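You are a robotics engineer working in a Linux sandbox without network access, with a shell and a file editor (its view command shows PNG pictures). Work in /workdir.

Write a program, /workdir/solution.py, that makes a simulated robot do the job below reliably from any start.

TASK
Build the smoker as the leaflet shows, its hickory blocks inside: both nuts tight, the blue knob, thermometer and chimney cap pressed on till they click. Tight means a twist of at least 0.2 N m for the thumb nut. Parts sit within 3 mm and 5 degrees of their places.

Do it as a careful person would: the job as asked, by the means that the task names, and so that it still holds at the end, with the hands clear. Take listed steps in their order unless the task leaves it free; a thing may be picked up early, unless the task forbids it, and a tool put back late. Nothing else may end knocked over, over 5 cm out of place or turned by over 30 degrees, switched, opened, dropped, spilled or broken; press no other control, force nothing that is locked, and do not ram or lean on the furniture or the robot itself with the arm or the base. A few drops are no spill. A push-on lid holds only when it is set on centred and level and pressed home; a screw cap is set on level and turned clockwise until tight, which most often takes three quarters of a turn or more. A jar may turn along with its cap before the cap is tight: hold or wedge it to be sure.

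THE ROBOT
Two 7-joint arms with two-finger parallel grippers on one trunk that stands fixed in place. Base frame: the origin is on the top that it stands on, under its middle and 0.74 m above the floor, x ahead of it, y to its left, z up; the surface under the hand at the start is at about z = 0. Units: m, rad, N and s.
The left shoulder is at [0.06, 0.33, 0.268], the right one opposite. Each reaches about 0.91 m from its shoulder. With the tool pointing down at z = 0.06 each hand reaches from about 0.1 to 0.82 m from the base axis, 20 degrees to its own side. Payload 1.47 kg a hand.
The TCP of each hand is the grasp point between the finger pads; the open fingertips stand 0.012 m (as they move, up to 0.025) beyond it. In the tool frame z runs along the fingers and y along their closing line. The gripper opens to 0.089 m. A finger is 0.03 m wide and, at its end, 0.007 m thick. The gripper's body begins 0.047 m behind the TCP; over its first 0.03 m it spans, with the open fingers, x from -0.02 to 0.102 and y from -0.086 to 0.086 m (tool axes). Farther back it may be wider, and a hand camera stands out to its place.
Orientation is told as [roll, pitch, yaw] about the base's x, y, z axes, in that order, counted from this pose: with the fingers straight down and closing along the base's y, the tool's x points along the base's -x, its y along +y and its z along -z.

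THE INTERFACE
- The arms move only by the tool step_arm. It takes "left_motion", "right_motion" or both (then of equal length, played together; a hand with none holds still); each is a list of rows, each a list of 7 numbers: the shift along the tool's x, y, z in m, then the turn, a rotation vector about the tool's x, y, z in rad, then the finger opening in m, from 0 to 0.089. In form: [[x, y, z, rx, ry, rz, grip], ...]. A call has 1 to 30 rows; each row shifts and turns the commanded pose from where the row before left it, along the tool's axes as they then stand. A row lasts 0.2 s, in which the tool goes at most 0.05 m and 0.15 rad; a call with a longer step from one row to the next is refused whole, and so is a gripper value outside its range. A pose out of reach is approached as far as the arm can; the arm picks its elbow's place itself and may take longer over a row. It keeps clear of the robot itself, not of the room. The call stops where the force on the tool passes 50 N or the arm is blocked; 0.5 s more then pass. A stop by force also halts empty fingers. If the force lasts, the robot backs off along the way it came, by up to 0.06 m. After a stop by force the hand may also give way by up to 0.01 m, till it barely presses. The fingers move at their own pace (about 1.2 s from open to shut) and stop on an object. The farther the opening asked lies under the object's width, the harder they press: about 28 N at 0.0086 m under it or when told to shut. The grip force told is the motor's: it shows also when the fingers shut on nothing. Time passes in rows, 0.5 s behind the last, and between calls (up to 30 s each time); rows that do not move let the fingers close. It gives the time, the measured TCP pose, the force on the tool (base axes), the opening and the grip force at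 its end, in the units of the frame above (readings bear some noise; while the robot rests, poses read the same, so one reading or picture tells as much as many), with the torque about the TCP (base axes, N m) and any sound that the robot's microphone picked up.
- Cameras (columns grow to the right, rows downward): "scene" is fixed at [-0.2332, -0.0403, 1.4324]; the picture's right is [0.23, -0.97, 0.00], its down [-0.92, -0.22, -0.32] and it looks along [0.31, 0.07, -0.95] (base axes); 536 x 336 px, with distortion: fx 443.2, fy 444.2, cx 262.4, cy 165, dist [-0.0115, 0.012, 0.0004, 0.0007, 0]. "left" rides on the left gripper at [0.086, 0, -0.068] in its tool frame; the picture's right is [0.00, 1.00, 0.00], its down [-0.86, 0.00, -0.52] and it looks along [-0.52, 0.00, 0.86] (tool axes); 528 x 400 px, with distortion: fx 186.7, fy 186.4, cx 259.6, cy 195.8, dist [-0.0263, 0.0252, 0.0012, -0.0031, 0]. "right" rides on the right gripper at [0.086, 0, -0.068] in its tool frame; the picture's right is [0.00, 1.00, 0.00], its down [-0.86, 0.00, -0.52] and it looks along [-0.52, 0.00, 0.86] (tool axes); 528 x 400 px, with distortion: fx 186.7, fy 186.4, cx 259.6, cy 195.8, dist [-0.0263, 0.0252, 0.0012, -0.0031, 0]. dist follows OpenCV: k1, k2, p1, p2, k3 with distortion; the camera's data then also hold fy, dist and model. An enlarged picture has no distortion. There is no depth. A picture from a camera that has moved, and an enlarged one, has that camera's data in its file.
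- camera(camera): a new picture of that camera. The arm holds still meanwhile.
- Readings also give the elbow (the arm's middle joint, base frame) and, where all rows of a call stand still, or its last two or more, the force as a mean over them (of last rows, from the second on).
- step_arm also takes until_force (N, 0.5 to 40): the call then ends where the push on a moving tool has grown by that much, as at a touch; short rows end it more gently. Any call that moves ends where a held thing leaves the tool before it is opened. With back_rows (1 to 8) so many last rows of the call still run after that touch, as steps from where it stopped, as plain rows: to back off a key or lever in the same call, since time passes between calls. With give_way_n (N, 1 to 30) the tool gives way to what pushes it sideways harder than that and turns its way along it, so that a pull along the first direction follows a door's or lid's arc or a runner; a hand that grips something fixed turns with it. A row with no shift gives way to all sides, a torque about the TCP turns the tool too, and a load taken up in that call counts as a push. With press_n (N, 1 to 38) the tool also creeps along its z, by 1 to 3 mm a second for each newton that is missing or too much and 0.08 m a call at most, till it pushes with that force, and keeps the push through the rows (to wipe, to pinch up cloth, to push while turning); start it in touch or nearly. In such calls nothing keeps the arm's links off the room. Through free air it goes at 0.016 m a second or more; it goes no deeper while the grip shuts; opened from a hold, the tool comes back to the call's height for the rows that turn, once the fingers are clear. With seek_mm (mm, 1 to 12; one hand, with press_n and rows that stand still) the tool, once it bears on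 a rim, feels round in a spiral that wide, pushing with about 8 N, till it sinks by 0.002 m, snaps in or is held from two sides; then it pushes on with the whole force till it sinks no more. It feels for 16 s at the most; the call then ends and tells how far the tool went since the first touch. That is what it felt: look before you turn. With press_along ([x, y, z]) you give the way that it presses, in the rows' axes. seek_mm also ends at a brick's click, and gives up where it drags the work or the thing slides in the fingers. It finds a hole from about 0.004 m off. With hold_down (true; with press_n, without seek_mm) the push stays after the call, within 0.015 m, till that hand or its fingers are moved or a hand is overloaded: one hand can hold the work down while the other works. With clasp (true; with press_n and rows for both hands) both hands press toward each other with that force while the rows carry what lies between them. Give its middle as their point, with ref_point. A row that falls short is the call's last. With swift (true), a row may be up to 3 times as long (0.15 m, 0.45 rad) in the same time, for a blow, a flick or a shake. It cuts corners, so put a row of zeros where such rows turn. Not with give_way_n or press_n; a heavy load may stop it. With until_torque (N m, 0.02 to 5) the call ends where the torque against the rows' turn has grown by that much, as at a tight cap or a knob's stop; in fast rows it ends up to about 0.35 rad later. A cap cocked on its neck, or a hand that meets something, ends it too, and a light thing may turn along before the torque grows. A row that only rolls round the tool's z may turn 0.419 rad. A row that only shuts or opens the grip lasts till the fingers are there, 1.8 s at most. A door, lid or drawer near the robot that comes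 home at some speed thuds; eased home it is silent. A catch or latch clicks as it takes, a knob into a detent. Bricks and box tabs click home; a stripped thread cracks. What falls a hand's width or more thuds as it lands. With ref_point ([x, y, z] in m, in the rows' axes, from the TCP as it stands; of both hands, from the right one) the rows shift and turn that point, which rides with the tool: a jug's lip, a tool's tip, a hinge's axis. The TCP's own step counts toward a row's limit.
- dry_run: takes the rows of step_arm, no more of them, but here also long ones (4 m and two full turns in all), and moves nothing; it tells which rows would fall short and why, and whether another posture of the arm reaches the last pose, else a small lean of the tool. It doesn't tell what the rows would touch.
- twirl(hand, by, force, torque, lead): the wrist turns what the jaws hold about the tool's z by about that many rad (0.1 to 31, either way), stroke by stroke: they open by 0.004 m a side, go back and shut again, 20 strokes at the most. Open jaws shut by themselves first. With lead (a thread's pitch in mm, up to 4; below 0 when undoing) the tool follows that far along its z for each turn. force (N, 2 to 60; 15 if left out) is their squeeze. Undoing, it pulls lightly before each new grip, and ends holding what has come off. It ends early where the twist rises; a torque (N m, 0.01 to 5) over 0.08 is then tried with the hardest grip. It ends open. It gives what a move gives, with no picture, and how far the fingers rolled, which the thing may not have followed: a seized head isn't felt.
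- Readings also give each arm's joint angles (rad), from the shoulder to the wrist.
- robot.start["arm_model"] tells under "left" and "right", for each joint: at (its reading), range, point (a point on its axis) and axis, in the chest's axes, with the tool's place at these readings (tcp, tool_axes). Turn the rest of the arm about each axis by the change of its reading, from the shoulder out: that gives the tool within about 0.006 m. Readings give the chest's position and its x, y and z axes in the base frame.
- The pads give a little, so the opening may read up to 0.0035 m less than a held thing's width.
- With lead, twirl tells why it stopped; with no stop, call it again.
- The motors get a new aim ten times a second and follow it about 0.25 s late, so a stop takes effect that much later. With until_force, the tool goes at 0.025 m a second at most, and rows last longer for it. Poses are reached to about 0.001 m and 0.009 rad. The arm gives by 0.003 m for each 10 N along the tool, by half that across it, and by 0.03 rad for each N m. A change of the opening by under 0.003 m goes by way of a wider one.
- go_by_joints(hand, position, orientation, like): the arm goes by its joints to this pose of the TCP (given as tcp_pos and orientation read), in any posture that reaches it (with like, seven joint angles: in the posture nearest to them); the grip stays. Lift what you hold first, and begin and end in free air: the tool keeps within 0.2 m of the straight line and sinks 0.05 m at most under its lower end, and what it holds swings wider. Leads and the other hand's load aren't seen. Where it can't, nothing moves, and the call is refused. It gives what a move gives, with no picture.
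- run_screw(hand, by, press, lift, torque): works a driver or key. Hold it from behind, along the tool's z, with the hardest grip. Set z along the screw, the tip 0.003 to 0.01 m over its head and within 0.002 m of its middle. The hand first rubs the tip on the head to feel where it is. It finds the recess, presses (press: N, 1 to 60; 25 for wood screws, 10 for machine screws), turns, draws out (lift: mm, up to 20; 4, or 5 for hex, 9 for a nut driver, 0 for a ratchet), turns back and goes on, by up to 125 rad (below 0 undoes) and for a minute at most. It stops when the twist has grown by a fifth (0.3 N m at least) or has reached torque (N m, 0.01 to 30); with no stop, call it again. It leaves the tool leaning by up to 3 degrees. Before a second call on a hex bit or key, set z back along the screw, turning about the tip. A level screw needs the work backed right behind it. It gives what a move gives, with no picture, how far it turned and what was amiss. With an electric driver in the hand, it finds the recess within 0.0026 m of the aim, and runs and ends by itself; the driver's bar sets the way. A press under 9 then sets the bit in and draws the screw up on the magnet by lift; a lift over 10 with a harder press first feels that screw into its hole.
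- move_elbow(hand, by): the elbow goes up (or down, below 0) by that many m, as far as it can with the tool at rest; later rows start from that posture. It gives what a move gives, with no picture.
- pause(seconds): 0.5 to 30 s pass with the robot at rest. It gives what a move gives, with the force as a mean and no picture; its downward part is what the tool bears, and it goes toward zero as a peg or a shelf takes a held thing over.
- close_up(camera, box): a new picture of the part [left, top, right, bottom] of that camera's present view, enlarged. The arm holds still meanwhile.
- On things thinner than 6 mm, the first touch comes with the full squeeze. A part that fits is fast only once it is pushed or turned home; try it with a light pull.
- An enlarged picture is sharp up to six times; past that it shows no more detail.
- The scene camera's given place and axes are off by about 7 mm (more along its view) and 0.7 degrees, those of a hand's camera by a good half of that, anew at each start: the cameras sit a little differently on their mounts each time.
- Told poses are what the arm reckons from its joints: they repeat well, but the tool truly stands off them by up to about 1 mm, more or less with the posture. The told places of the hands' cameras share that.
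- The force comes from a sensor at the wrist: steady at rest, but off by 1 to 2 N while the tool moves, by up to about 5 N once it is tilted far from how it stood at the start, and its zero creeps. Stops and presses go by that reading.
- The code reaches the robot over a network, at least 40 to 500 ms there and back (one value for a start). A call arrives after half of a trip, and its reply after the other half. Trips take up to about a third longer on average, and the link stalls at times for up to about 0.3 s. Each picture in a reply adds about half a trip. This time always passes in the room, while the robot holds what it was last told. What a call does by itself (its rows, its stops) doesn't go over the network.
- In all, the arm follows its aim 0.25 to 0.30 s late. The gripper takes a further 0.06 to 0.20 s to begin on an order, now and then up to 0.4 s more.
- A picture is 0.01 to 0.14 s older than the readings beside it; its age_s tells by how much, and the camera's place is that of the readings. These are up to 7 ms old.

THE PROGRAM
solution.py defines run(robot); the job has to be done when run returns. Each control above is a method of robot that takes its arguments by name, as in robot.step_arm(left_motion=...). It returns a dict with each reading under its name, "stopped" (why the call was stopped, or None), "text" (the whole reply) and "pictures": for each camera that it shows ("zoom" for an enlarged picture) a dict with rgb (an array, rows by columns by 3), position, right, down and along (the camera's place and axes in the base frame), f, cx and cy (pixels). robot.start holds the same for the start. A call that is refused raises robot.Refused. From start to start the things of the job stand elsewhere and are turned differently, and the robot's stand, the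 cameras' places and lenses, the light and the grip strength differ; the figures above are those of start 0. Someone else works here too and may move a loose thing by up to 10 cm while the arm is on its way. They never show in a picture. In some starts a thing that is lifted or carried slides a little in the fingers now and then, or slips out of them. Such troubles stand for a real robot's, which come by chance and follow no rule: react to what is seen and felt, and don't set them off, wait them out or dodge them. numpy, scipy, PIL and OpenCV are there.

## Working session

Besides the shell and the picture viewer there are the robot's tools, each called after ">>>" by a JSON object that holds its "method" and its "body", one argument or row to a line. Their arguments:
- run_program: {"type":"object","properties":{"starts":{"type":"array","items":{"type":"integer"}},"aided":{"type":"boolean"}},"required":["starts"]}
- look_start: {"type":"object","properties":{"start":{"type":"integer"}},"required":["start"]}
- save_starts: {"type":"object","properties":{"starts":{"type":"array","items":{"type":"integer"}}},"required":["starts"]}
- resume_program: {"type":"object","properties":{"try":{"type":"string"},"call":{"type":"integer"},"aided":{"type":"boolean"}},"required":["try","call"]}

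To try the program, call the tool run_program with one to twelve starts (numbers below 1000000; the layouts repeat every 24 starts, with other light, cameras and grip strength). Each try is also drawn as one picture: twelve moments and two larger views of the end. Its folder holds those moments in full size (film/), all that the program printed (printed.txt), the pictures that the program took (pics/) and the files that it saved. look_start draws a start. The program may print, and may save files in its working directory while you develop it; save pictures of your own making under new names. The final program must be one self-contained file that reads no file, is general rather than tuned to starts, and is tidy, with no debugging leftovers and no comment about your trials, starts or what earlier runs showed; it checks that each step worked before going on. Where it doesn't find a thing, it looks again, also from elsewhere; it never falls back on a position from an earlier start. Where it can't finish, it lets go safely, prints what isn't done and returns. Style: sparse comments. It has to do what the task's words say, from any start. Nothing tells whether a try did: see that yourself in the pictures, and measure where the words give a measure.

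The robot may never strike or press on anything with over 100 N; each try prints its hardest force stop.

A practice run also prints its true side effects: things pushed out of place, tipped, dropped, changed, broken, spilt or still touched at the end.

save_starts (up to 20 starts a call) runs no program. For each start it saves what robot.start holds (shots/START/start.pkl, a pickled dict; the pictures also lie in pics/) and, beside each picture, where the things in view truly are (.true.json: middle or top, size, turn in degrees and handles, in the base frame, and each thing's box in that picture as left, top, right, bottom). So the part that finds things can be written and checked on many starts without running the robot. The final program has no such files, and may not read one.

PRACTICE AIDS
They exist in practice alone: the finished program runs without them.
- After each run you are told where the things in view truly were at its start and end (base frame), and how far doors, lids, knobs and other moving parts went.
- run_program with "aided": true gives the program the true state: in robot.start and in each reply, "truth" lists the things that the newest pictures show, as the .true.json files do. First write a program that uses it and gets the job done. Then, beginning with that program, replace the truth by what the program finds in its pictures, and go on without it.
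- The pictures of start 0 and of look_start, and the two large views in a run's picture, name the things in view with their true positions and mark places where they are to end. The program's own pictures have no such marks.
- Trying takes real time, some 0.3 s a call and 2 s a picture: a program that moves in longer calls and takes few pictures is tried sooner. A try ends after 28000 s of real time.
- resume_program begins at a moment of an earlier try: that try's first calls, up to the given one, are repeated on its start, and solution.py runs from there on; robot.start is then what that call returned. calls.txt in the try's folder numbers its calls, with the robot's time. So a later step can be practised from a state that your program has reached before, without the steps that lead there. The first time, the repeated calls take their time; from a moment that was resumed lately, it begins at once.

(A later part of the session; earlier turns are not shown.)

```bash
cd /workdir && cat src/e_find.py src/g_table.py
```

```text
# ---------------------------------------------------------------- searching the table

LYING = level_moves(3 * MM, 0.1)
ASKEW = np.diag([3 * MM, 3 * MM, 2 * MM, 0.05, 0.05, 0.1])
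BLURS = (1, 0.5, 0.25, 0.15)


class Chart:
    """A grid of 1 mm cells over a part of the table (rows along x), onto which pictures are laid."""

    def __init__(self, views, low, high, floor=0.0, vacant=None):
        self.views, self.low, self.floor, self.vacant = views, np.array(low), floor, vacant
        self.size = (np.ceil((np.array(high) - low) / MM / 6) * 6).astype(int)
        self.maps = {}

    def laid(self, view, z):
        """The view's tones on the plane at this height, the cells they cover, and how much each counts."""
        coarse = self.low + (np.moveaxis(np.indices(self.size // 6), 0, -1) * 6 + 2.5) * MM
        points = np.dstack([coarse, np.full(coarse.shape[:2], z)]).reshape(-1, 3)
        weight = view.shows(points) * ((view.T[2, 3] - z) / norm(points - view.T[:3, 3])) ** 4
        weight = cv2.erode(weight.reshape(coarse.shape[:2]).astype(np.float32), np.ones((3, 3)))
        column, row, wide, tall = 6 * np.array(cv2.boundingRect(np.uint8(weight > 0)))
        if not wide:
            return None
        K = np.array([[view.f[0], 0, view.centre[0]], [0, view.f[1], view.centre[1]], [0, 0, 1]])
        plane = np.array([[0, MM, self.low[0] + row * MM], [MM, 0, self.low[1] + column * MM], [0, 0, z], [0, 0, 1]])
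        soft = cv2.GaussianBlur(view.tone, (0, 0), max(0.01, 0.4 * (view.f[0] * MM / abs(view.T[2, 3] - z) - 1)))
        tones = cv2.warpPerspective(soft, K @ inv(view.T)[:3] @ plane, (int(wide), int(tall)),
                                    flags=cv2.INTER_LINEAR | cv2.WARP_INVERSE_MAP, borderMode=cv2.BORDER_REPLICATE)
        cells = np.s_[row:row + tall, column:column + wide]
        return tones, cells, cv2.resize(weight, None, fx=6, fy=6)[cells]

    def edges(self, z):
        """Edge strength and (doubled) direction at this height, as complex numbers."""
        if z not in self.maps:
            total, count = np.zeros(self.size, np.complex64), np.full(self.size, 0.02, np.float32)
            for tones, cells, weight in filter(None, (self.laid(view, z) for view in self.views)):
                gx, gy = (cv2.Scharr(tones, -1, *order, scale=1 / 32) for order in ((0, 1), (1, 0)))
                ones = np.ones((1, 3), np.float32)
                double = cv2.transform(gx * gx - gy * gy, ones) + 2j * cv2.transform(gx * gy, ones)
                total[cells] += weight * double / (abs(double) + 0.025 ** 2)
                count[cells] += weight
            self.maps[z] = total / count
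        return self.maps[z]

    def candidates(self, kind, number, rest=UPRIGHT):
        """The poses at which the kind's outline fits best."""
        cell = 3 if kind.radius > 0.09 else 2 if kind.radius > 0.04 else 1
        points, tangents = kind.outline(rest)
        radius, bearings = norm(points[:, :2]).max(), np.arctan2(tangents[:, 1], tangents[:, 0])
        edges = self.edges(round(self.floor + points[:, 2].mean(), 3))
        edges = edges.reshape(len(edges) // cell, cell, -1, cell).mean((1, 3))
        size = [fft.next_fast_len(n + int(radius / MM / cell)) for n in edges.shape]
        spectrum = ndimage.fourier_gaussian(fft.fft2(edges, size), 0.5)
        sweep = 2 * PI if abs(rest[2, 2]) < 0.99 else min(kind.period, PI)
        best, turns = np.full(edges.shape, -1, np.float32), np.zeros(edges.shape)
        for yaw in np.linspace(0, sweep, 1 + int(sweep * radius / MM / cell / 1.5), endpoint=False):
            spots = np.rint(-apply(pose(yaw=yaw), points)[:, :2] / MM / cell).astype(int)
            stencil = np.zeros(size, np.complex64)
            np.add.at(stencil, tuple(spots.T), -np.exp(-2j * (bearings + yaw)) / len(points))
            score = fft.ifft2(fft.fft2(stencil) * spectrum).real[:len(edges), :edges.shape[1]]
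            turns[score > best] = yaw
            best = np.maximum(best, score)
        peaks = best == ndimage.maximum_filter(best, 9)
        places = np.insert(self.low + ((np.argwhere(peaks) + 0.5) * cell - 0.5) * MM, 2, self.floor, axis=1)
        scores, turns = best[peaks] * (self.vacant(places) if self.vacant else 1), turns[peaks]
        return [(scores[k], pose(*places[k], turns[k]) @ rest) for k in np.argsort(-scores)[:number] if scores[k] > 0]

    def sightings(self, kind, rest=UPRIGHT):
        """Things of this kind that may be there, each with a score."""
        found = []
        for score, T in self.candidates(kind, 40 if kind in (BLOCK, BAR) else 10, rest):
            views = [view for view in self.views if view.shows(apply(T, kind.face)).mean() > 0.6]
            views = sorted(views, key=lambda view: apart(view.T, T))[:4]
            if views and (doubt := off_colour(kind, T, views)) < 0.6:
                T = right_way_round(kind, T, views)
                found.append((score + support(kind.shape, T, views) - doubt, Thing(kind, T)))
        return found


class Thing:
    def __init__(self, kind, T):
        self.kind, self.shape, self.T = kind, kind.shape, T

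    def middle(self):
        return apply(self.T, self.kind.middle)

    def tipped(self):
        return tilt_of(self.T) > 0.6

    def covers(self, other):
        points = apply(inv(self.T) @ other.T, 0.85 * other.shape.points)
        return (self.shape.heights(points[:, :2]) > 0).any()

    def meets(self, other):
        near = apart(self.T, other.T) < self.kind.radius + other.kind.radius
        return near and (self.covers(other) or other.covers(self))


def both_ways(kind, T):
    return [T, T @ pose(yaw=PI)] if kind.period > PI else [T]


def right_way_round(kind, T, views):
    fits = [settle(kind.shape, turned, views, LYING, blurs=(1.2, 0.6)) for turned in both_ways(kind, T)]
    return max(fits, key=lambda fit: support(kind.shape, fit, views, blur=0.7 * MM))


def slipped(thing, pads, views):
    """The best fit among the poses that a part can take by sliding down and swinging between the pads."""
    def play(T, down, aside, swing):
        axis = pads[:3, 1]
        return [[0, 0, down, 0, 0, 0], [aside * axis[1], -aside * axis[0], 0, 0, 0, 0],
                swing * np.r_[np.cross(axis, (T - pads)[:3, 3]), axis]]

    shape, fits = thing.shape, [thing.T]
    for drop in np.arange(0.004, min(shape.top(), 0.04), 0.014):
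        for swing in (0, -0.4, 0.4):
            T = raised(pads @ twist([0, 0, 0, 0, swing, 0]) @ inv(pads) @ thing.T, -drop)
            T = scan(shape, T, views, play(T, 10 * MM, 2.5 * MM, 0.22))
            fits.append(scan(shape, T, views, play(T, 3 * MM, MM, 0.06)))
    fits = [settle(shape, T, views, play(T, MM, 0.1 * MM, 0.03)) for T in fits]
    return max(fits, key=lambda T: evidence(shape, T, views) * (1 - 0.4 * norm(untwist(inv(thing.T) @ T)[3:])))


def wood_tone(views):
    tones = np.vstack([view.tone[::8, ::8].reshape(-1, 3) for view in views])
    wood = np.median(tones[tones[:, 2] >= np.median(tones[:, 2])], 0)
    for _ in range(5):
        wood = np.median(tones[np.argsort(norm((tones - wood)[:, 1:]))[:len(tones) // 3]], 0)
    return wood


def off_hue(kind, T, views):
    core = apply(T, (kind.face if kind.large else kind.middle + 0.5 * (kind.shape.points - kind.middle)))
    hues = [view.tones(view.project(core[seen])[0][None])[0] - view.wood
            for view in views if (seen := view.shows(core)).any()]
    if not hues:
        return np.inf
    hue = np.median(np.vstack(hues), 0)[1:]
    mirrored = norm(hue) + 0.08 if kind is PIPE else np.inf
    return 0.1 * (min(norm(hue - kind.colour[1:]), mirrored) / (0.08 + 0.2 * norm(kind.colour[1:]))) ** 2


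def off_colour(kind, T, views):
    """How unlike this kind of part the colours at that place are; on the bare table, also those around it."""
    if tilt_of(T) > 0.1 or T[2, 3] > 1.5 * MM:
        return off_hue(kind, T, views)
    turn, radius = np.arange(48) * 2.4, kind.radius + np.linspace(8, 30, 48) * MM
    around = np.c_[radius * np.cos(turn), radius * np.sin(turn), 0 * turn]
    colours = []
    for view in views:
        spots = [points[view.shows(points, [(kind.shape, T)])] for points in (apply(T, kind.face), apply(T, around))]
        if len(spots[0]) > 1 and len(spots[1]) > 4:
            face, ground = (view.tones(view.project(points)[0][None])[0] - view.wood for points in spots)
            ground = np.median(ground[np.argsort(norm(ground[:, 1:]))[:len(ground) // 2]], 0)
            colours.append(np.r_[np.median(face, 0) - ground - kind.colour, ground[1:]])
    hue = 0.08 + 0.2 * norm(kind.colour[1:])
    weight = 0.04 if kind.large else 0.1
    return weight * norm(np.median(colours, 0) / [0.25, hue, hue, 0.12, 0.12]) ** 2 if colours else np.inf


# ---------------------------------------------------------------- what stands where

OVERHANG = 0.015


class Table:
    """The parts, the robot's own pillars, and hills that stand in for everything that is not bare table."""

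    LOW, HIGH, CELL = np.array([-0.12, -0.96]), np.array([0.78, 0.96]), 6 * MM

    def __init__(self, arms):
        self.fixtures = [MAST] + [(PILLAR, pose(*arm.chain.shoulder[:2])) for arm in arms]
        self.loose, self.smoker = [], []
        cells = np.indices(np.rint((self.HIGH - self.LOW) / self.CELL).astype(int))
        self.spots = self.LOW + (np.moveaxis(cells, 0, -1) + 0.5) * self.CELL
        self.hills = np.where(self.spots[..., 0] > 0.62, 0.3, 0.1)
        self.bare, self.inland = np.zeros(self.hills.shape, bool), np.zeros(self.hills.shape)

    def solids(self, but=None):
        return [(thing.shape, thing.T) for thing in self.loose + self.smoker if thing is not but]

    def whole(self, base):
        """The shape of the smoker as far as it is built, in the frame of one of its parts."""
        whole = Shape()
        for part in self.smoker:
            whole.add(part.shape, apply(inv(base.T), part.T[:3, 3]))
        return whole

    def move_smoker(self, move):
        for part in self.smoker:
            part.T = move @ part.T

    def missing(self):
        known = [thing.kind for thing in self.loose + self.smoker]
        return [kind for kind in KIT if known.count(kind) < kind.count]

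    def bears(self, thing):
        """Whether the thing lies on the table, with bare top on most sides."""
        turn = np.arange(16) * PI / 8
        around = thing.middle() * [1, 1, 0] + (thing.kind.radius + 0.015) * np.c_[np.cos(turn), np.sin(turn), 0 * turn]
        return (self.inland[self.cells(around)] > -0.035).mean() > 0.6

    def enter(self, sightings):
        """Takes in the surest sightings; a sure one replaces what was thought to lie there."""
        fresh = []
        for score, new in 2 * sorted(sightings, key=lambda sighting: -sighting[0]):
            if score < 0.76 or not self.bears(new) or any(new.meets(other) for other in fresh + self.smoker):
                continue
            others = [old for old in self.loose if not new.meets(old)]
            wanted = sum(other.kind is new.kind for other in others + self.smoker) < new.kind.count
            if wanted and (score > 1 or others == self.loose):
                self.loose = others
                (self.smoker if new.kind is FIREBOX else self.loose).append(new)
                fresh.append(new)

    def fallen(self, kind, views, low, high):
        """How a fallen part may lie in these bounds, on the table or on another part; the likeliest first."""
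        def vacant(places):
            gaps = self.gaps(places + [0, 0, 6 * MM])
            return (gaps > 3.5 * MM) & np.where(places[:, 2] > 0, gaps < 9 * MM, self.inland[self.cells(places)] > 0)

        charts = [Chart(views, low, high, 0, vacant)]
        for part in self.loose + self.smoker:
            place, radius = part.T[:2, 3], part.kind.radius
            if part.kind.large and (np.clip(place, low, high) == place).all():
                floor = part.T[2, 3] + np.median(part.kind.face[:, 2])
                charts.append(Chart(views, place - radius, place + radius, floor, vacant))
        found = [sighting for chart in charts for rest in kind.rests() for sighting in chart.sightings(kind, rest)]
        log_fallen(found)  #D
        return [new for score, new in sorted(found, key=lambda sighting: -sighting[0]) if score > 0.55]

    def map_out(self, views):
        points, size = np.c_[self.spots.reshape(-1, 2), np.zeros(self.hills.size)], self.hills.shape
        for view in views:
            wooden = view.wooden(points.reshape(*size, 3)) & view.shows(points).reshape(size)
            self.bare |= ndimage.binary_opening(wooden, np.ones((3, 3)))
        for shape, T in self.solids() + self.fixtures:
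            self.bare |= ndimage.binary_fill_holes(shape.gaps(apply(inv(T), points)).reshape(size) < 15 * MM)
        patches, _ = ndimage.label(ndimage.median_filter(self.bare, 3))
        top = patches == np.argmax(np.bincount(patches.ravel())[1:]) + 1
        self.inland = (ndimage.distance_transform_edt(top) - ndimage.distance_transform_edt(~top)) * self.CELL
        depth = ndimage.distance_transform_edt(self.inland < OVERHANG, sampling=(1, 2.5)) * self.CELL
        self.hills = np.where(depth > 0, np.clip(0.02 + 2 * depth, 0.06, 0.3), 0)

    def cells(self, points):
        cells = ((points[:, :2] - self.LOW) / self.CELL).astype(int)
        return tuple(np.clip(cells, 0, np.array(self.hills.shape) - 1).T)

    def over_hills(self, points):
        hills = self.hills[self.cells(points)]
        return np.where(hills > 0, points[:, 2] - hills, 1)

    def gaps(self, points, but=None, enough=0.05):
        """Each point's distance from the parts, and from the margin that the robot keeps around itself."""
        gaps = np.full(len(points), enough)
        for solids, margin in ((self.solids(but), 0), (self.fixtures, 0.015)):
            for shape, T in solids:
                near = norm(points[:, :2] - T[:2, 3]) < shape.reach() + enough + margin
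                near &= points[:, 2] < T[2, 3] + shape.top() + enough + margin
                if near.any():
                    gaps[near] = np.minimum(gaps[near], shape.gaps(apply(inv(T), points[near])) - margin)
        return gaps

    def hidden(self, thing, T, eye):
        """The share of a part at this pose that other things hide from an eye."""
        points = apply(T, thing.shape.points[::5])
        hidden = np.zeros(len(points), bool)
        for shape, place in self.solids(thing) + self.fixtures:
            if apart(place, T) < shape.reach() + 0.12:
                hidden |= shape.hides(apply(inv(place), points), apply(inv(place), eye), MM)
        return hidden.mean()

    def free_spots(self, thing):
        spots = self.spots[::5, ::5][self.inland[::5, ::5] > thing.kind.radius + 0.05]
        room = thing.kind.radius + 0.025
        return spots[self.gaps(np.c_[spots, np.zeros(len(spots))], thing, room) >= room]


class Carry:
    """Who takes a part how, from which of its like poses to which."""

    def __init__(self, arm, grip, lean):
        self.arm, self.grip, self.lean, self.tool = arm, grip, lean, grip.tool(lean)
        self.cost = grip.cost + abs(lean) * 3 + lean ** 2 * 12
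        self.opening = grip.width + 5 * MM
        self.source = self.target = None

    def strain(self, table, thing, T):
        """How awkward it is to have the hand on the part at this pose."""
        tool, chain = T @ self.tool, self.arm.chain
        q = chain.solve(tool)
        if q is None or chain.solve(backed(raised(tool, 0.03), 0.07)) is None:
            return np.inf
        hand = gripper(round(self.opening / MM))[1]
        points = apply(tool, hand)
        room = min(chain.off_other_arm(q), *(4 * chain.off_pillars(backed(tool, back)) for back in (0, 0.03, 0.07)))
        if room < -0.015 or points[hand[:, 2] < -0.03, 2].min() < 6 * MM:
            return np.inf
        if tool[2, 2] > -0.99:
            points = np.vstack([points, *(apply(backed(tool, back), hand[::3]) for back in (0.035, 0.07))])
        gap = table.gaps(points, thing, 12 * MM).min() / MM
        into_hills = -table.over_hills(np.vstack([points, chain.underside(q)])).min()
        setbacks = sum(2 + 10 / (1 + norm(untwist(inv(failed) @ tool) * np.repeat([150, 8], 3)))
                       for failed in self.arm.setbacks if apart(failed, tool) < 0.07)
        hidden = table.hidden(thing, T, apply(tool, MOUNT[:3, 3]))
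        return (setbacks + 8 * hidden ** 2 + (12 - gap) ** 2 / 30 + 8 * max(1.5 - gap, 0) + 0.1 * abs(q[6])
                + np.clip(into_hills / 0.01, 0, 20) + 8 * max(0.25 - chain.room(q), 0)
                + 30 * max(0.07 - room, 0) + 300 * max(0.016 - room, 0))

    def widen(self, table, thing, T):
        """Chooses the opening: as wide as the neighbours of the part allow."""
        for spare in (10, 8, 6, 4.5):
            self.opening = self.grip.width + spare * MM
            if table.gaps(apply(T @ self.tool, gripper(round(self.opening / MM))[1]), thing).min() > 2 * MM:
                break
        return self.opening

    def easiest(self, table, thing, T, turns=None):
        return cheapest((self.strain(table, thing, T @ turn), T @ turn) for turn in turns or thing.kind.turns)


TOO_HARD = 60
ALL_ROUND = [pose(yaw=yaw) for yaw in np.arange(12) * PI / 6]


def handy_spots(table, thing, arms):
    def trouble(spot):
        stretch = sum(abs(norm(spot - arm.chain.shoulder[:2]) - 0.4) for arm in arms)
        astray = max(0.25 - spot[0], 0) + max(abs(spot[1] - table.smoker[0].T[1, 3]) - 0.3, 0)
        return stretch + 0.3 * norm(spot - thing.T[:2, 3]) + 2 * astray

    return sorted(table.free_spots(thing), key=trouble)


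def plan(table, arms, thing, seat, upright):
    """The easiest carry to the seat, or else to a free spot from which the seat can be reached; and which it is."""
    if thing.tipped():
        return plan_righting(table, arms, thing), False
    picks, places, best = [], [], (TOO_HARD, None)
    for lean in np.radians([0, 10, -10, 20, -20, 30, -30, 40, -40, 50, -50]):
        for carry in (Carry(arm, grip, lean) for arm in arms for grip in thing.kind.grips):
            if carry.cost > best[0]:
                continue
            pick, carry.source = carry.easiest(table, thing, thing.T)
            place, carry.target = (np.inf, None) if upright and lean else carry.easiest(table, thing, seat)
            picks.append((carry.cost + pick, carry))
            places.append((carry.cost + place, carry))
            best = cheapest([best, (carry.cost + pick + place, carry)])
    (pick, first), (place, second) = cheapest(picks), cheapest(places)
    relay = (np.inf, None)
    if pick + place + 4 < best[0]:
        for spot in handy_spots(table, thing, (first.arm, second.arm))[:40:2]:
            down, T = first.easiest(table, thing, pose(*spot), ALL_ROUND)
            relay = cheapest([relay, (down + second.easiest(table, thing, T)[0], T)])
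            if relay[0] < 3:
                break
    if pick + place + max(relay[0], 4) >= best[0]:
        return best[1], True
    first.target = relay[1]
    return first, False


def plan_righting(table, arms, thing):
    """A carry that takes a tipped part with the hand leaning one way, and sets it down leaning the other way."""
    skin, middle, top = thing.shape.skin(), thing.middle(), thing.T[:3, 2]
    floor, picks = max(apply(thing.T, skin)[:, 2].min() + 2 * MM, middle[2] - 11 * MM, 2 * MM), []
    for heading in ALL_ROUND if top[2] < -0.97 else [pose(yaw=np.arctan2(top[1], top[0]))]:
        lying = inv(pose(*middle[:2]) @ heading) @ thing.T
        across = np.ptp(apply(lying, skin)[:, 1])
        width = cheapest((abs(grip.width - across), grip.width) for grip in thing.kind.grips)[1]
        for arm, side, lean in product(arms, (1, -1), (-0.4, 0, 0.2, 0.4, 0.55, 0.7, 0.85)):
            carry = Carry(arm, Grip(width / MM, floor / MM, np.arccos(side)), side * lean)
            carry.tool, carry.source = inv(lying) @ carry.tool, thing.T
            wanted = min(tilt_of(thing.T), 1.3)
            roll = min(wanted, lean + 0.75)
            rolled = twist([0, 0, 0, 0, -roll, 0]) @ raised(lying, -middle[2])
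            cost = carry.strain(table, thing, thing.T) + 12 * (wanted - roll) + 4 * abs(lean - 0.4 * roll)
            picks.append((cost, carry, raised(rolled, -apply(rolled, skin)[:, 2].min())))
    best = (TOO_HARD, None, None)
    for cost, carry, rolled in sorted(picks, key=lambda pick: pick[0])[:12]:
        for spot in handy_spots(table, thing, [carry.arm])[:40:4]:
            if best[0] > cost + 2:
                places = (pose(*spot) @ turn @ rolled for turn in ALL_ROUND)
                best = cheapest([best, *((cost + carry.strain(table, thing, T), carry, T) for T in places)])
    _, carry, target = best
    if carry:
        carry.target = target
    return carry


def viewpoints(table, arms, thing):
    """An arm and poses of its tool, the easiest first, from which its camera sees a part well."""
    over = Grip(30, 55 + 0.5 * thing.kind.radius / MM)
    stand_in, options = Thing(thing.kind, pose(*thing.middle())), []
    for arm, lean, turn in product(arms, (0, 0.45, -0.45, -0.7), ALL_ROUND):
        carry, T = Carry(arm, over, lean), stand_in.T @ turn
        options.append((carry.cost + carry.strain(table, stand_in, T), arm, T @ carry.tool))
    options.sort(key=lambda option: option[0])
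    best = options[0][1]
    return best, [T for strain, arm, T in options if arm is best and strain < 15]
```

```bash
cd /workdir && cat src/f_arm.py dev/hooks.py dev/build.sh
```

```text
# ---------------------------------------------------------------- the arms

MOUNT = twist([0.0865, 0, -0.068, -0.4255, -0.4255, 1.5285])
PILLAR = Shape().barrel(128, 0, 12).barrel(96, 0, 320).solid(70, 60, 0, 45, x=-75)
SHORT = "it fell short"
MAST = (Shape().barrel(120, 0, 1500), pose(x=-0.075))


def tip_depth(width):
    return np.sqrt(0.055 ** 2 - (width / 2 - 0.008) ** 2) - 0.0294


@lru_cache(maxsize=None)
def gripper(width_mm):
    """The gripper's shape in the tool frame, and points on it."""
    s, tip, half = Shape(), tip_depth(width_mm * MM) / MM, width_mm / 2
    for side in (-1, 1):
        for across, thick, start, end in ((31, 7.5, 0, 40), (16, 14, 8, 40), (30, 20, 40, 55), (30, 36, 50, 65),
                                          (30, 53, 60, 85)):
            s.solid(across, thick, tip - end, tip - start, y=side * (half + thick / 2))
    s.solid(50, 104, -100, -47, x=5).solid(76, 104, -190, -100).solid(25, 34, -122, -82, x=-45)
    camera = Shape().solid(38, 32, -100, -62, x=91).solid(35, 32, -125, -90, x=55)
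    return s, np.vstack([s.skin(), camera.skin()])


class Chain:
    """An arm's kinematics."""

    def __init__(self, model, chest):
        self.rest, self.limits = np.array(model["at"]), np.array(model["range"]).T
        self.points = apply(chest, model["point"])
        axes = np.array(model["axis"]) @ chest[:3, :3].T
        self.axes = axes / norm(axes)[:, None]
        self.tool = chest @ twist([*model["tcp"], *Rotation.from_matrix(np.transpose(model["tool_axes"])).as_rotvec()])
        self.shoulder = self.points[0]

    def forward(self, q):
        """The tool's pose, and the points and axes of the joints."""
        T, points, axes = np.eye(4), [], []
        for point, axis, angle in zip(self.points, self.axes, q - self.rest):
            points.append(apply(T, point))
            axes.append(T[:3, :3] @ axis)
            turn = twist([0, 0, 0, *(axis * angle)])
            turn[:3, 3] = point - turn[:3, :3] @ point
            T = T @ turn
        return T @ self.tool, np.array(points), np.array(axes)

    def solve(self, T):
        """The posture that reaches this pose with the elbow straight up, or None."""
        wrist = apply(T, [0, 0, -0.25]) - self.shoulder
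        bearing, sense = np.arctan2(wrist[1], wrist[0]), self.axes[0, 2]
        if norm(wrist) > 0.74:
            return None
        q = np.array([sense * bearing, 0, 0, 2, 0, 1.2, wrap(sense * (bearing - yaw_of(T)))])
        for _ in range(25):
            now, points, axes = self.forward(q)
            error = np.r_[T[:3, 3] - now[:3, 3], cv2.Rodrigues(T[:3, :3] @ now[:3, :3].T)[0].ravel()]
            if norm(error) < 2e-4:
                q[6] = wrap(q[6])
                return q if self.room(q) > 0.03 else None
            J = np.delete(np.c_[np.cross(axes, now[:3, 3] - points), axes].T, 2, 1)
            step = np.linalg.solve(J.T @ J + 1e-5 * np.eye(6), J.T @ error)
            q += np.insert(step, 2, 0) / max(1, 2 * abs(step).max())
        return None

    def eased(self, T):
        """The pose moved to where the hand has room to turn: at half reach, and not far round to the side."""
        bearing = np.arctan2(*(T[:2, 3] - self.shoulder[:2])[::-1])
        easy = np.clip(bearing, -1.0, 1.0)
        return pose(*self.shoulder[:2], 0, easy) @ pose(0.36, yaw=-bearing) @ pose(*-T[:2, 3]) @ T

    def room(self, q):
        """How far (rad) the posture is from the joints' limits and from the stretched arm."""
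        return min((q - self.limits[0]).min(), (self.limits[1] - q).min(), (q[3] - 0.55) / 2)

    def off_pillars(self, T):
        """How far the hand is from the zones that the robot keeps free around its pillars and its trunk."""
        hand = apply(T, [[0, 0.044, -0.004], [0, -0.044, -0.004], [0.08, 0, -0.072]])
        beside = np.c_[hand[:, 0] - self.shoulder[0], abs(hand[:, 1]) - abs(self.shoulder[1]), hand[:, 2]]
        return np.min([norm(beside[:, :2]) - 0.096, norm(beside - [0.007, 0, 0.064]) - 0.102,
                       norm(hand - [0, 0, 0.048]) - 0.073])

    def off_other_arm(self, q):
        """Roughly how far the forearm and the hand are from the zone kept free around the other shoulder."""
        bones = self.bones(q)
        away = norm(bones[:, :2] - self.shoulder[:2] * [1, -1])
        return min(away[:16].min() - 0.175, away[16:][bones[16:, 2] > 0.11].min(initial=1) - 0.145)

    def bones(self, q):
        """Points along the arm, from near the elbow to the fingers and the camera."""
        T, points, _ = self.forward(q)
        stops = [(points[1] + points[3]) / 2, points[3], points[5], points[6], T[:3, 3], apply(T, MOUNT[:3, 3])]
        return np.vstack([np.linspace(a, b, 5) for a, b in zip(stops, stops[1:])])

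    def underside(self, q):
        """Points under and ahead of the forearm and the wrist."""
        bones = self.bones(q)[7:15]
        return np.vstack([bones + [0, 0, -0.06], bones + [0.05, 0, -0.035]])


class Arm:
    def __init__(self, robot, side):
        self.robot, self.side, self.outward = robot, side, 1 if side == "left" else -1
        chest = pose(*robot.start["chest position"])
        chest[:3, :3] = np.transpose(robot.start["chest axes"])
        self.chain = Chain(robot.start["arm_model"][side], chest)
        self.lens = robot.start["pictures"][side]
        self.heard = ""
        self.read(robot.start)
        self.aim, self.opening = self.T, WIDEST
        self.shift, self.correction, self.mount, self.wood = np.eye(4), np.eye(4), MOUNT, None
        self.sittings, self.setbacks = [], []
        self.calibrated = False
        self.load = self.carry = self.hold = self.evidence = None

    def read(self, reply):
        self.T = pose(*reply[self.side + "_tcp_pos"])
        self.T[:3, :3] = Rotation.from_euler("xyz", reply[self.side + "_orientation"]).as_matrix() @ DOWN[:3, :3]
        self.q = np.array(reply[self.side + "_joint angles"])
        self.width = reply[self.side + "_grip_width"]
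        self.force = np.array(reply[self.side + "_contact_force"])
        self.stopped, self.text = reply["stopped"], reply["text"]
        self.heard += " ".join(line for line in self.text.splitlines() if line.startswith("heard"))

    def holds(self):
        width = self.carry.grip.width
        return max(width - 3.7 * MM, 1.2 * MM) < self.width < width + 2.5 * MM

    def load_pose(self):
        return self.T @ self.hold

    def bulk(self):
        """Points on the gripper and its load, in the tool frame."""
        points = gripper(round(self.width / MM))[1]
        return np.vstack([points, apply(self.hold, self.load.shape.skin())]) if self.load else points

    def rows(self, moves, **options):
        rows = [[*map(float, move), float(self.opening)] for move in moves]
        self.read(self.robot.step_arm(**{self.side + "_motion": rows}, **options))

    def can_glide(self, *poses):
        rows = [[*untwist(inv(a) @ b).tolist(), float(self.opening)] for a, b in zip((self.aim, *poses), poses)]
        verdict = self.robot.dry_run(**{self.side + "_motion": rows})["text"]
        if "fall short" in verdict: log("DRY", verdict[:500])  #D
        return "fall short" not in verdict

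    def glide(self, T, pace=0.025, **options):
        """Goes straight to a pose; tells whether it got there."""
        whole = untwist(inv(self.aim) @ T)
        n = min(int(max(norm(whole[:3]) / pace, norm(whole[3:]) / 0.1)) + 1, 30)
        self.rows([np.r_[whole[:3] @ twist(whole * k / n)[:3, :3], whole[3:]] / n for k in range(n)], **options)
        if not self.stopped and norm(self.T[:3, 3] - T[:3, 3]) > 5 * MM + 0.5 * MM * options.get("until_force", 0):
            self.stopped = SHORT
        if self.stopped:
            gone = apply(inv(self.aim), self.T[:3, 3]) @ whole[:3] / (whole[:3] @ whole[:3] + 1e-12)
            T = self.aim @ twist(whole * gone) if "until_force" in options else self.T
        self.aim = T
        return not self.stopped

    def hop(self, T, may_split=True):
        """Goes to a pose by the joints; tells whether it got there."""
        posture = self.chain.solve(T)
        if posture is None:
            raise Trouble("a pose is out of reach")
        angles = Rotation.from_matrix((T @ DOWN)[:3, :3]).as_euler("xyz")
        try:
            self.read(self.robot.go_by_joints(hand=self.side, position=T[:3, 3].tolist(), orientation=angles.tolist(),
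                                              like=posture.tolist()))
        except self.robot.Refused as refusal:
            log_refusal(self, T, refusal)  #D
            if not may_split:
                raise Trouble(f"the {self.side} arm found no way") from refusal
            halfway = self.chain.forward((self.q + posture) / 2)[0]
            return self.hop(at_height(halfway, max(halfway[2, 3], T[2, 3]) + 0.04), False) and self.hop(T, False)
        self.aim = self.T if self.stopped else T
        return not self.stopped

    def seek(self):
        self.rows(np.zeros((5, 6)), press_n=8, seek_mm=3, press_along=(-self.T[2, :3]).tolist())
        self.aim = self.T

    def jiggle(self):
        """Circles outward and back with a light push downward."""
        turn = np.linspace(0, 8 * PI, 29)
        radius = 2.5 * MM * np.sin(turn / 8)
        path = np.c_[radius * np.cos(turn), radius * np.sin(turn), 0 * turn] @ self.aim[:3, :3]
        self.rows(np.diff(np.c_[path, 0 * path], axis=0), press_n=3, press_along=(-self.T[2, :3]).tolist())
        self.aim = self.T

    def twirl(self, by, **options):
        self.read(self.robot.twirl(hand=self.side, by=by, **options))
        self.aim = self.T

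    def fingers(self, opening):
        self.opening = opening
        self.rows(np.zeros((2, 6)))

    def correct_camera(self, correction):
        """Takes on a correction of the camera's pose, and ties that pose to the tool's readings."""
        levers = np.vstack([np.c_[-np.eye(2), tool[:2, :3]] for tool, _ in self.sittings])
        offsets = np.concatenate([(camera - tool @ MOUNT)[:2, 3] for tool, camera in self.sittings])
        self.shift = pose(*np.linalg.lstsq(levers[:, :4], offsets, rcond=None)[0][:2])
        told = np.mean([untwist(inv(tool) @ self.shift @ camera) for tool, camera in self.sittings], 0)
        self.correction, self.mount, self.calibrated = correction, twist(told) @ correction, True

    def view(self, box, blinds):
        picture = self.robot.close_up(camera=self.side, box=[int(edge) for edge in box])["pictures"]["zoom"]
        axes = Rotation.from_matrix(np.c_[picture["right"], picture["down"], picture["along"]])
        T = self.shift @ twist([*picture["position"], *axes.as_rotvec()]) @ self.correction
        if self.calibrated:
            self.T = T @ inv(self.mount)
        else:
            self.sittings.append((self.T, T))
        return View(picture, T, [(gripper(round(self.width / MM))[0], self.T), *blinds], self.wood)

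    def view_of(self, points, blinds, margin=8 * MM):
        """An enlarged picture of these points."""
        lens, size = self.lens, np.array(self.lens["rgb"].shape[1::-1])
        seen = apply(inv(self.T @ self.mount), points)
        depth = np.maximum(seen[:, 2:], 0.02)
        uv, rim = seen[:, :2] / depth * lens["f"] + [lens["cx"], lens["cy"]], margin * lens["f"] / depth
        low, high = np.clip((uv - rim).min(0), 0, size), np.clip((uv + rim).max(0), 0, size)
        half = size / 2 * max(((high - low) / size).max(), 0.17)
        middle = np.clip((low + high) / 2, half, size - half)
        return self.view([*(middle - half), *(middle + half)], blinds)


import pickle, time, os, re
from PIL import Image
np.set_printoptions(suppress=True, linewidth=250, precision=2)
DEV = dict(n=0, calls=0, t=0.0, t0=time.time(), job=None)
OPT = eval(open('/workdir/dev/opt.txt').read())
def log(*a):
    print('[%d %.0f %.0f]' % (DEV['calls'], DEV['t'], time.time() - DEV['t0']), *[np.round(x, 1) if isinstance(x, np.ndarray) and abs(x).max(initial=0) > 2 else round(float(x), 3) if isinstance(x, (float, np.floating)) else x for x in a], file=open('log.txt', 'a'))
def said(arm):
    return [l.replace("the force on the tool changed by as much as was asked; the commanded pose now lies on the row's line, as far along as the tool got", 'F') for l in arm.text.split('\n') if l and not l.startswith(('left', 'right', 'chest', 'time', 'head pan'))]
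class Counting:
    def __init__(s, r): s.r = r; s.start = r.start; s.Refused = r.Refused
    def __getattr__(s, n):
        def f(**k):
            DEV['calls'] += 1
            r = getattr(s.r, n)(**k); DEV['t'] = r.get('time_s', DEV['t'])
            if n in ('step_arm', 'go_by_joints') and (re.search('thud|crack|slid|left the', r['text']) or r['stopped'] and not ('until_force' in k or 'press_n' in k)): log('NOTE', [l for l in r['text'].split('\n') if l and not l.startswith(('left', 'right', 'chest', 'time', 'head pan'))])
            return r
        return f
def overlay(v, items, scale=1):
    im = v.rgb.copy()
    for shape, T in items:
        for t in trace([v], shape, T, 0.001):
            uv = v.project(apply(T, t.points))[0]; n = t.matches(T, 0.00035)[1]
            for q, k in zip(uv, n): cv2.circle(im, (int(q[0] * 16), int(q[1] * 16)), 16, (0, 255, 0) if k > 0.4 else (255, 0, 255), -1, cv2.LINE_AA, 4)
    return im
def pack(v): return dict(rgb=v.rgb, f=v.f, centre=v.centre, T=v.T, wood=v.wood, blinds=[(s.boxes, s.drums, T) for s, T in v.blinds])
def log_route(job, arm, best, points):
    c = arm.chain; Ts = [c.forward(q)[0] for q in best[2]]
    r = np.array([min(job.table.gaps(apply(T, points), arm.load, 0.03).min() for T in Ts), min(job.table.over_hills(np.vstack([apply(T, points), c.underside(q)])).min() for T, q in zip(Ts, best[2])), min(map(c.off_pillars, Ts)), min(map(c.off_other_arm, best[2]))])
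    if (r < [0.012, -0.035, 0, 0.01]).any(): log('route gap/hills/pillar/other', arm.side, r / MM, best[0], len(best[1]))
def log_views(views):
    DEV['n'] += 1
    pickle.dump([pack(v) for v in views], open('views%03d.pkl' % DEV['n'], 'wb'))
    if views: Image.fromarray(np.hstack([v.rgb for v in views])).save('views%03d.jpg' % DEV['n'], quality=90)
def log_refusal(arm, T, refusal):
    log('REFUSED', arm.side, refusal, 'from', untwist(arm.T @ DOWN) / MM, 'to', untwist(T @ DOWN) / MM, [a.q.round(2).tolist() for a in DEV['job'].arms], arm.chain.solve(T).round(2).tolist())
def log_fit(tag, thing, T, views, *more):
    DEV['n'] += 1; name = 'fit%03d_%s_%s' % (DEV['n'], tag, thing.kind.name.replace(' ', '_'))
    log(' ', name, untwist(inv(thing.T) @ T) / MM, 'sup', support(thing.shape, T, views), *(more or ('col', off_colour(thing.kind, T, views))))
    Image.fromarray(overlay(views[-1], [(thing.shape, T)])).save(name + '.jpg', quality=90)
    pickle.dump(dict(views=[pack(v) for v in views], T0=thing.T, T=T, kind=thing.kind.name, arms=[(a.side, a.T, a.width, a.hold if a.load else None) for a in DEV['job'].arms]), open(name + '.pkl', 'wb'))
def log_search(job, sightings):
    things = job.table.loose + job.table.smoker
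    log('search', ' '.join('%s %.2f' % (t.kind.name, s) for s, t in sightings if t in things), '| rest', ' '.join('%s %.2f' % (t.kind.name, s) for s, t in sorted(sightings, key=lambda x: -x[0]) if t not in things and s > 0.7 and not any(o.covers(t) or t.covers(o) for o in things)), '| missing', [k.name for k in job.table.missing()])
def log_fallen(found):
    log('fallen', ' | '.join('%.2f (%.0f %.0f %.0f) %.0f' % (s, *t.middle() / MM, np.degrees(tilt_of(t.T))) for s, t in sorted(found, key=lambda x: -x[0])[:6]))
def log_close(thing, fits, T, views):
    DEV['n'] += 1; name = 'close%03d_%s' % (DEV['n'], thing.kind.name.replace(' ', '_'))
    log('CLOSE', name, apply(T, thing.kind.middle) / MM, 'tilt', np.degrees(tilt_of(T)), 'sup', support(thing.shape, T, views), 'hue', off_hue(thing.kind, T, views), len(views), [(round(np.degrees(tilt_of(f))), round(evidence(thing.shape, f, views))) for f in fits])
    if views: Image.fromarray(np.hstack([overlay(v, [(thing.shape, T)]) for v in views])).save(name + '.jpg', quality=90)
    pickle.dump(dict(views=[pack(v) for v in views], T0=thing.T, T=T, fits=fits, kind=thing.kind.name), open(name + '.pkl', 'wb'))
def drop_hook(job, arm, at_seat=False):
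    n = len(job.table.smoker) - 1; d = OPT.get('drop', {}).get(n)
    if not d or (d[0] == 'seat') != at_seat: return
    del OPT['drop'][n]
    if at_seat: arm.glide(pose(*d[1:]) @ arm.aim)
    else:
        x, y, z, lean = d
        if x is None: x, y = handy_spots(job.table, arm.load, [arm])[0]
        c = Carry(arm, arm.carry.grip, lean); T = c.easiest(job.table, arm.load, pose(x, y, z), ALL_ROUND)[1]
        job.travel(arm, T @ c.tool)
    arm.fingers(arm.carry.opening); arm.fingers(0); log('EV dropped', arm.T[:3, 3] / MM); job.went(arm)
def log_explored(job, views):
    pickle.dump([pack(v) for v in views], open('survey.pkl', 'wb'))
def log_plan(job, thing, c, direct):
    log('PLAN', thing.kind.name, thing.T[:2, 3].round(3).tolist(), c.arm.side, 'lean', round(np.degrees(c.lean)), 'w', c.grip.width, 'direct' if direct else 'RELAY', c.strain(job.table, thing, c.source), c.strain(job.table, thing, c.target))
def step_hook(job):
    t = job.table; n = len(t.smoker) - 1
    pickle.dump(dict(calls=DEV['calls'], loose=[(x.kind.name, x.T) for x in t.loose], smoker=[(x.kind.name, x.T) for x in t.smoker], hills=t.hills, bare=t.bare,
                     arms=[{k: getattr(a, k) for k in ('aim', 'opening', 'shift', 'correction', 'mount', 'wood', 'calibrated')} for a in job.arms]), open('state%02d.pkl' % n, 'wb'))
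    log('STEP', n)
    if 'drill' in OPT: drill(job)
    if n >= OPT.get('stop', 99): raise SystemExit
def drill(job):
    for name, z, lean in OPT['drill']:
        kind = next(k for k in KIT if k.name == name); step = Step(kind, FIREBOX, 0, 0, 100); base = job.table.smoker[0]; state = []
        log('DRILL', name, z, lean)
        def fit(carry, thing, base, step):
            if state: return log('DRILL upright', name, untwist(thing.T) / MM, [k.name for k in job.table.missing()])
            OPT['drop'] = {len(job.table.smoker) - 1: (None, None, z, lean)}
            try: job.pick(carry, thing)
            finally: state.extend([1] * (not OPT['drop'])); OPT['drop'] = {}
        job.fit = fit
        for a in job.arms: a.setbacks.clear()
        try:
            if not any(job.attempt(job.next_part(kind, base), base, step) for _ in range(7)): log('DRILL FAILED', name)
        except Trouble as e: log('DRILL FAILED', e)
    raise SystemExit
def start_hook(job):
    DEV['job'] = job
    job.robot = Counting(job.robot)
    for a in job.arms: a.robot = job.robot
    if job.robot.start.get('time_s', 1) > 0.5:
        s = pickle.load(open(OPT['state'], 'rb')); K = {k.name: k for k in KIT}; t = job.table
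        t.loose = [Thing(K[n], T) for n, T in s['loose']]; t.smoker = [Thing(K[n], T) for n, T in s['smoker']]; t.bare = s['bare'].reshape(t.hills.shape); t.map_out([])
        for a, d in zip(job.arms, s['arms']): a.__dict__.update(d)
        job.explore = lambda: None; DEV['calls'] += s['calls'] + 1
    return job
plain_run = run
def run(robot):
    if robot.start.get('time_s', 1) > 0.5:
        first = pickle.load(open(os.path.dirname(OPT['state']) + '/first.pkl', 'rb'))
        robot.start = {**robot.pause(seconds=0.5), 'arm_model': first['arm_model'], 'pictures': first['pictures']}
    pickle.dump({k: robot.start[k] for k in ('arm_model', 'pictures')}, open('first.pkl', 'wb'))
    try: plain_run(robot)
    except SystemExit: pass
    except Exception:
        import traceback; log('CRASH', traceback.format_exc()); print('crashed')
#!/bin/bash
# build.sh [final]
cd /workdir
if [ "$1" = final ]; then cat src/*.py | grep -v '#D$' > solution.py; else cat src/*.py dev/hooks.py > solution.py; fi
python3 -c "import ast;ast.parse(open('solution.py').read())" && wc -l solution.py
```

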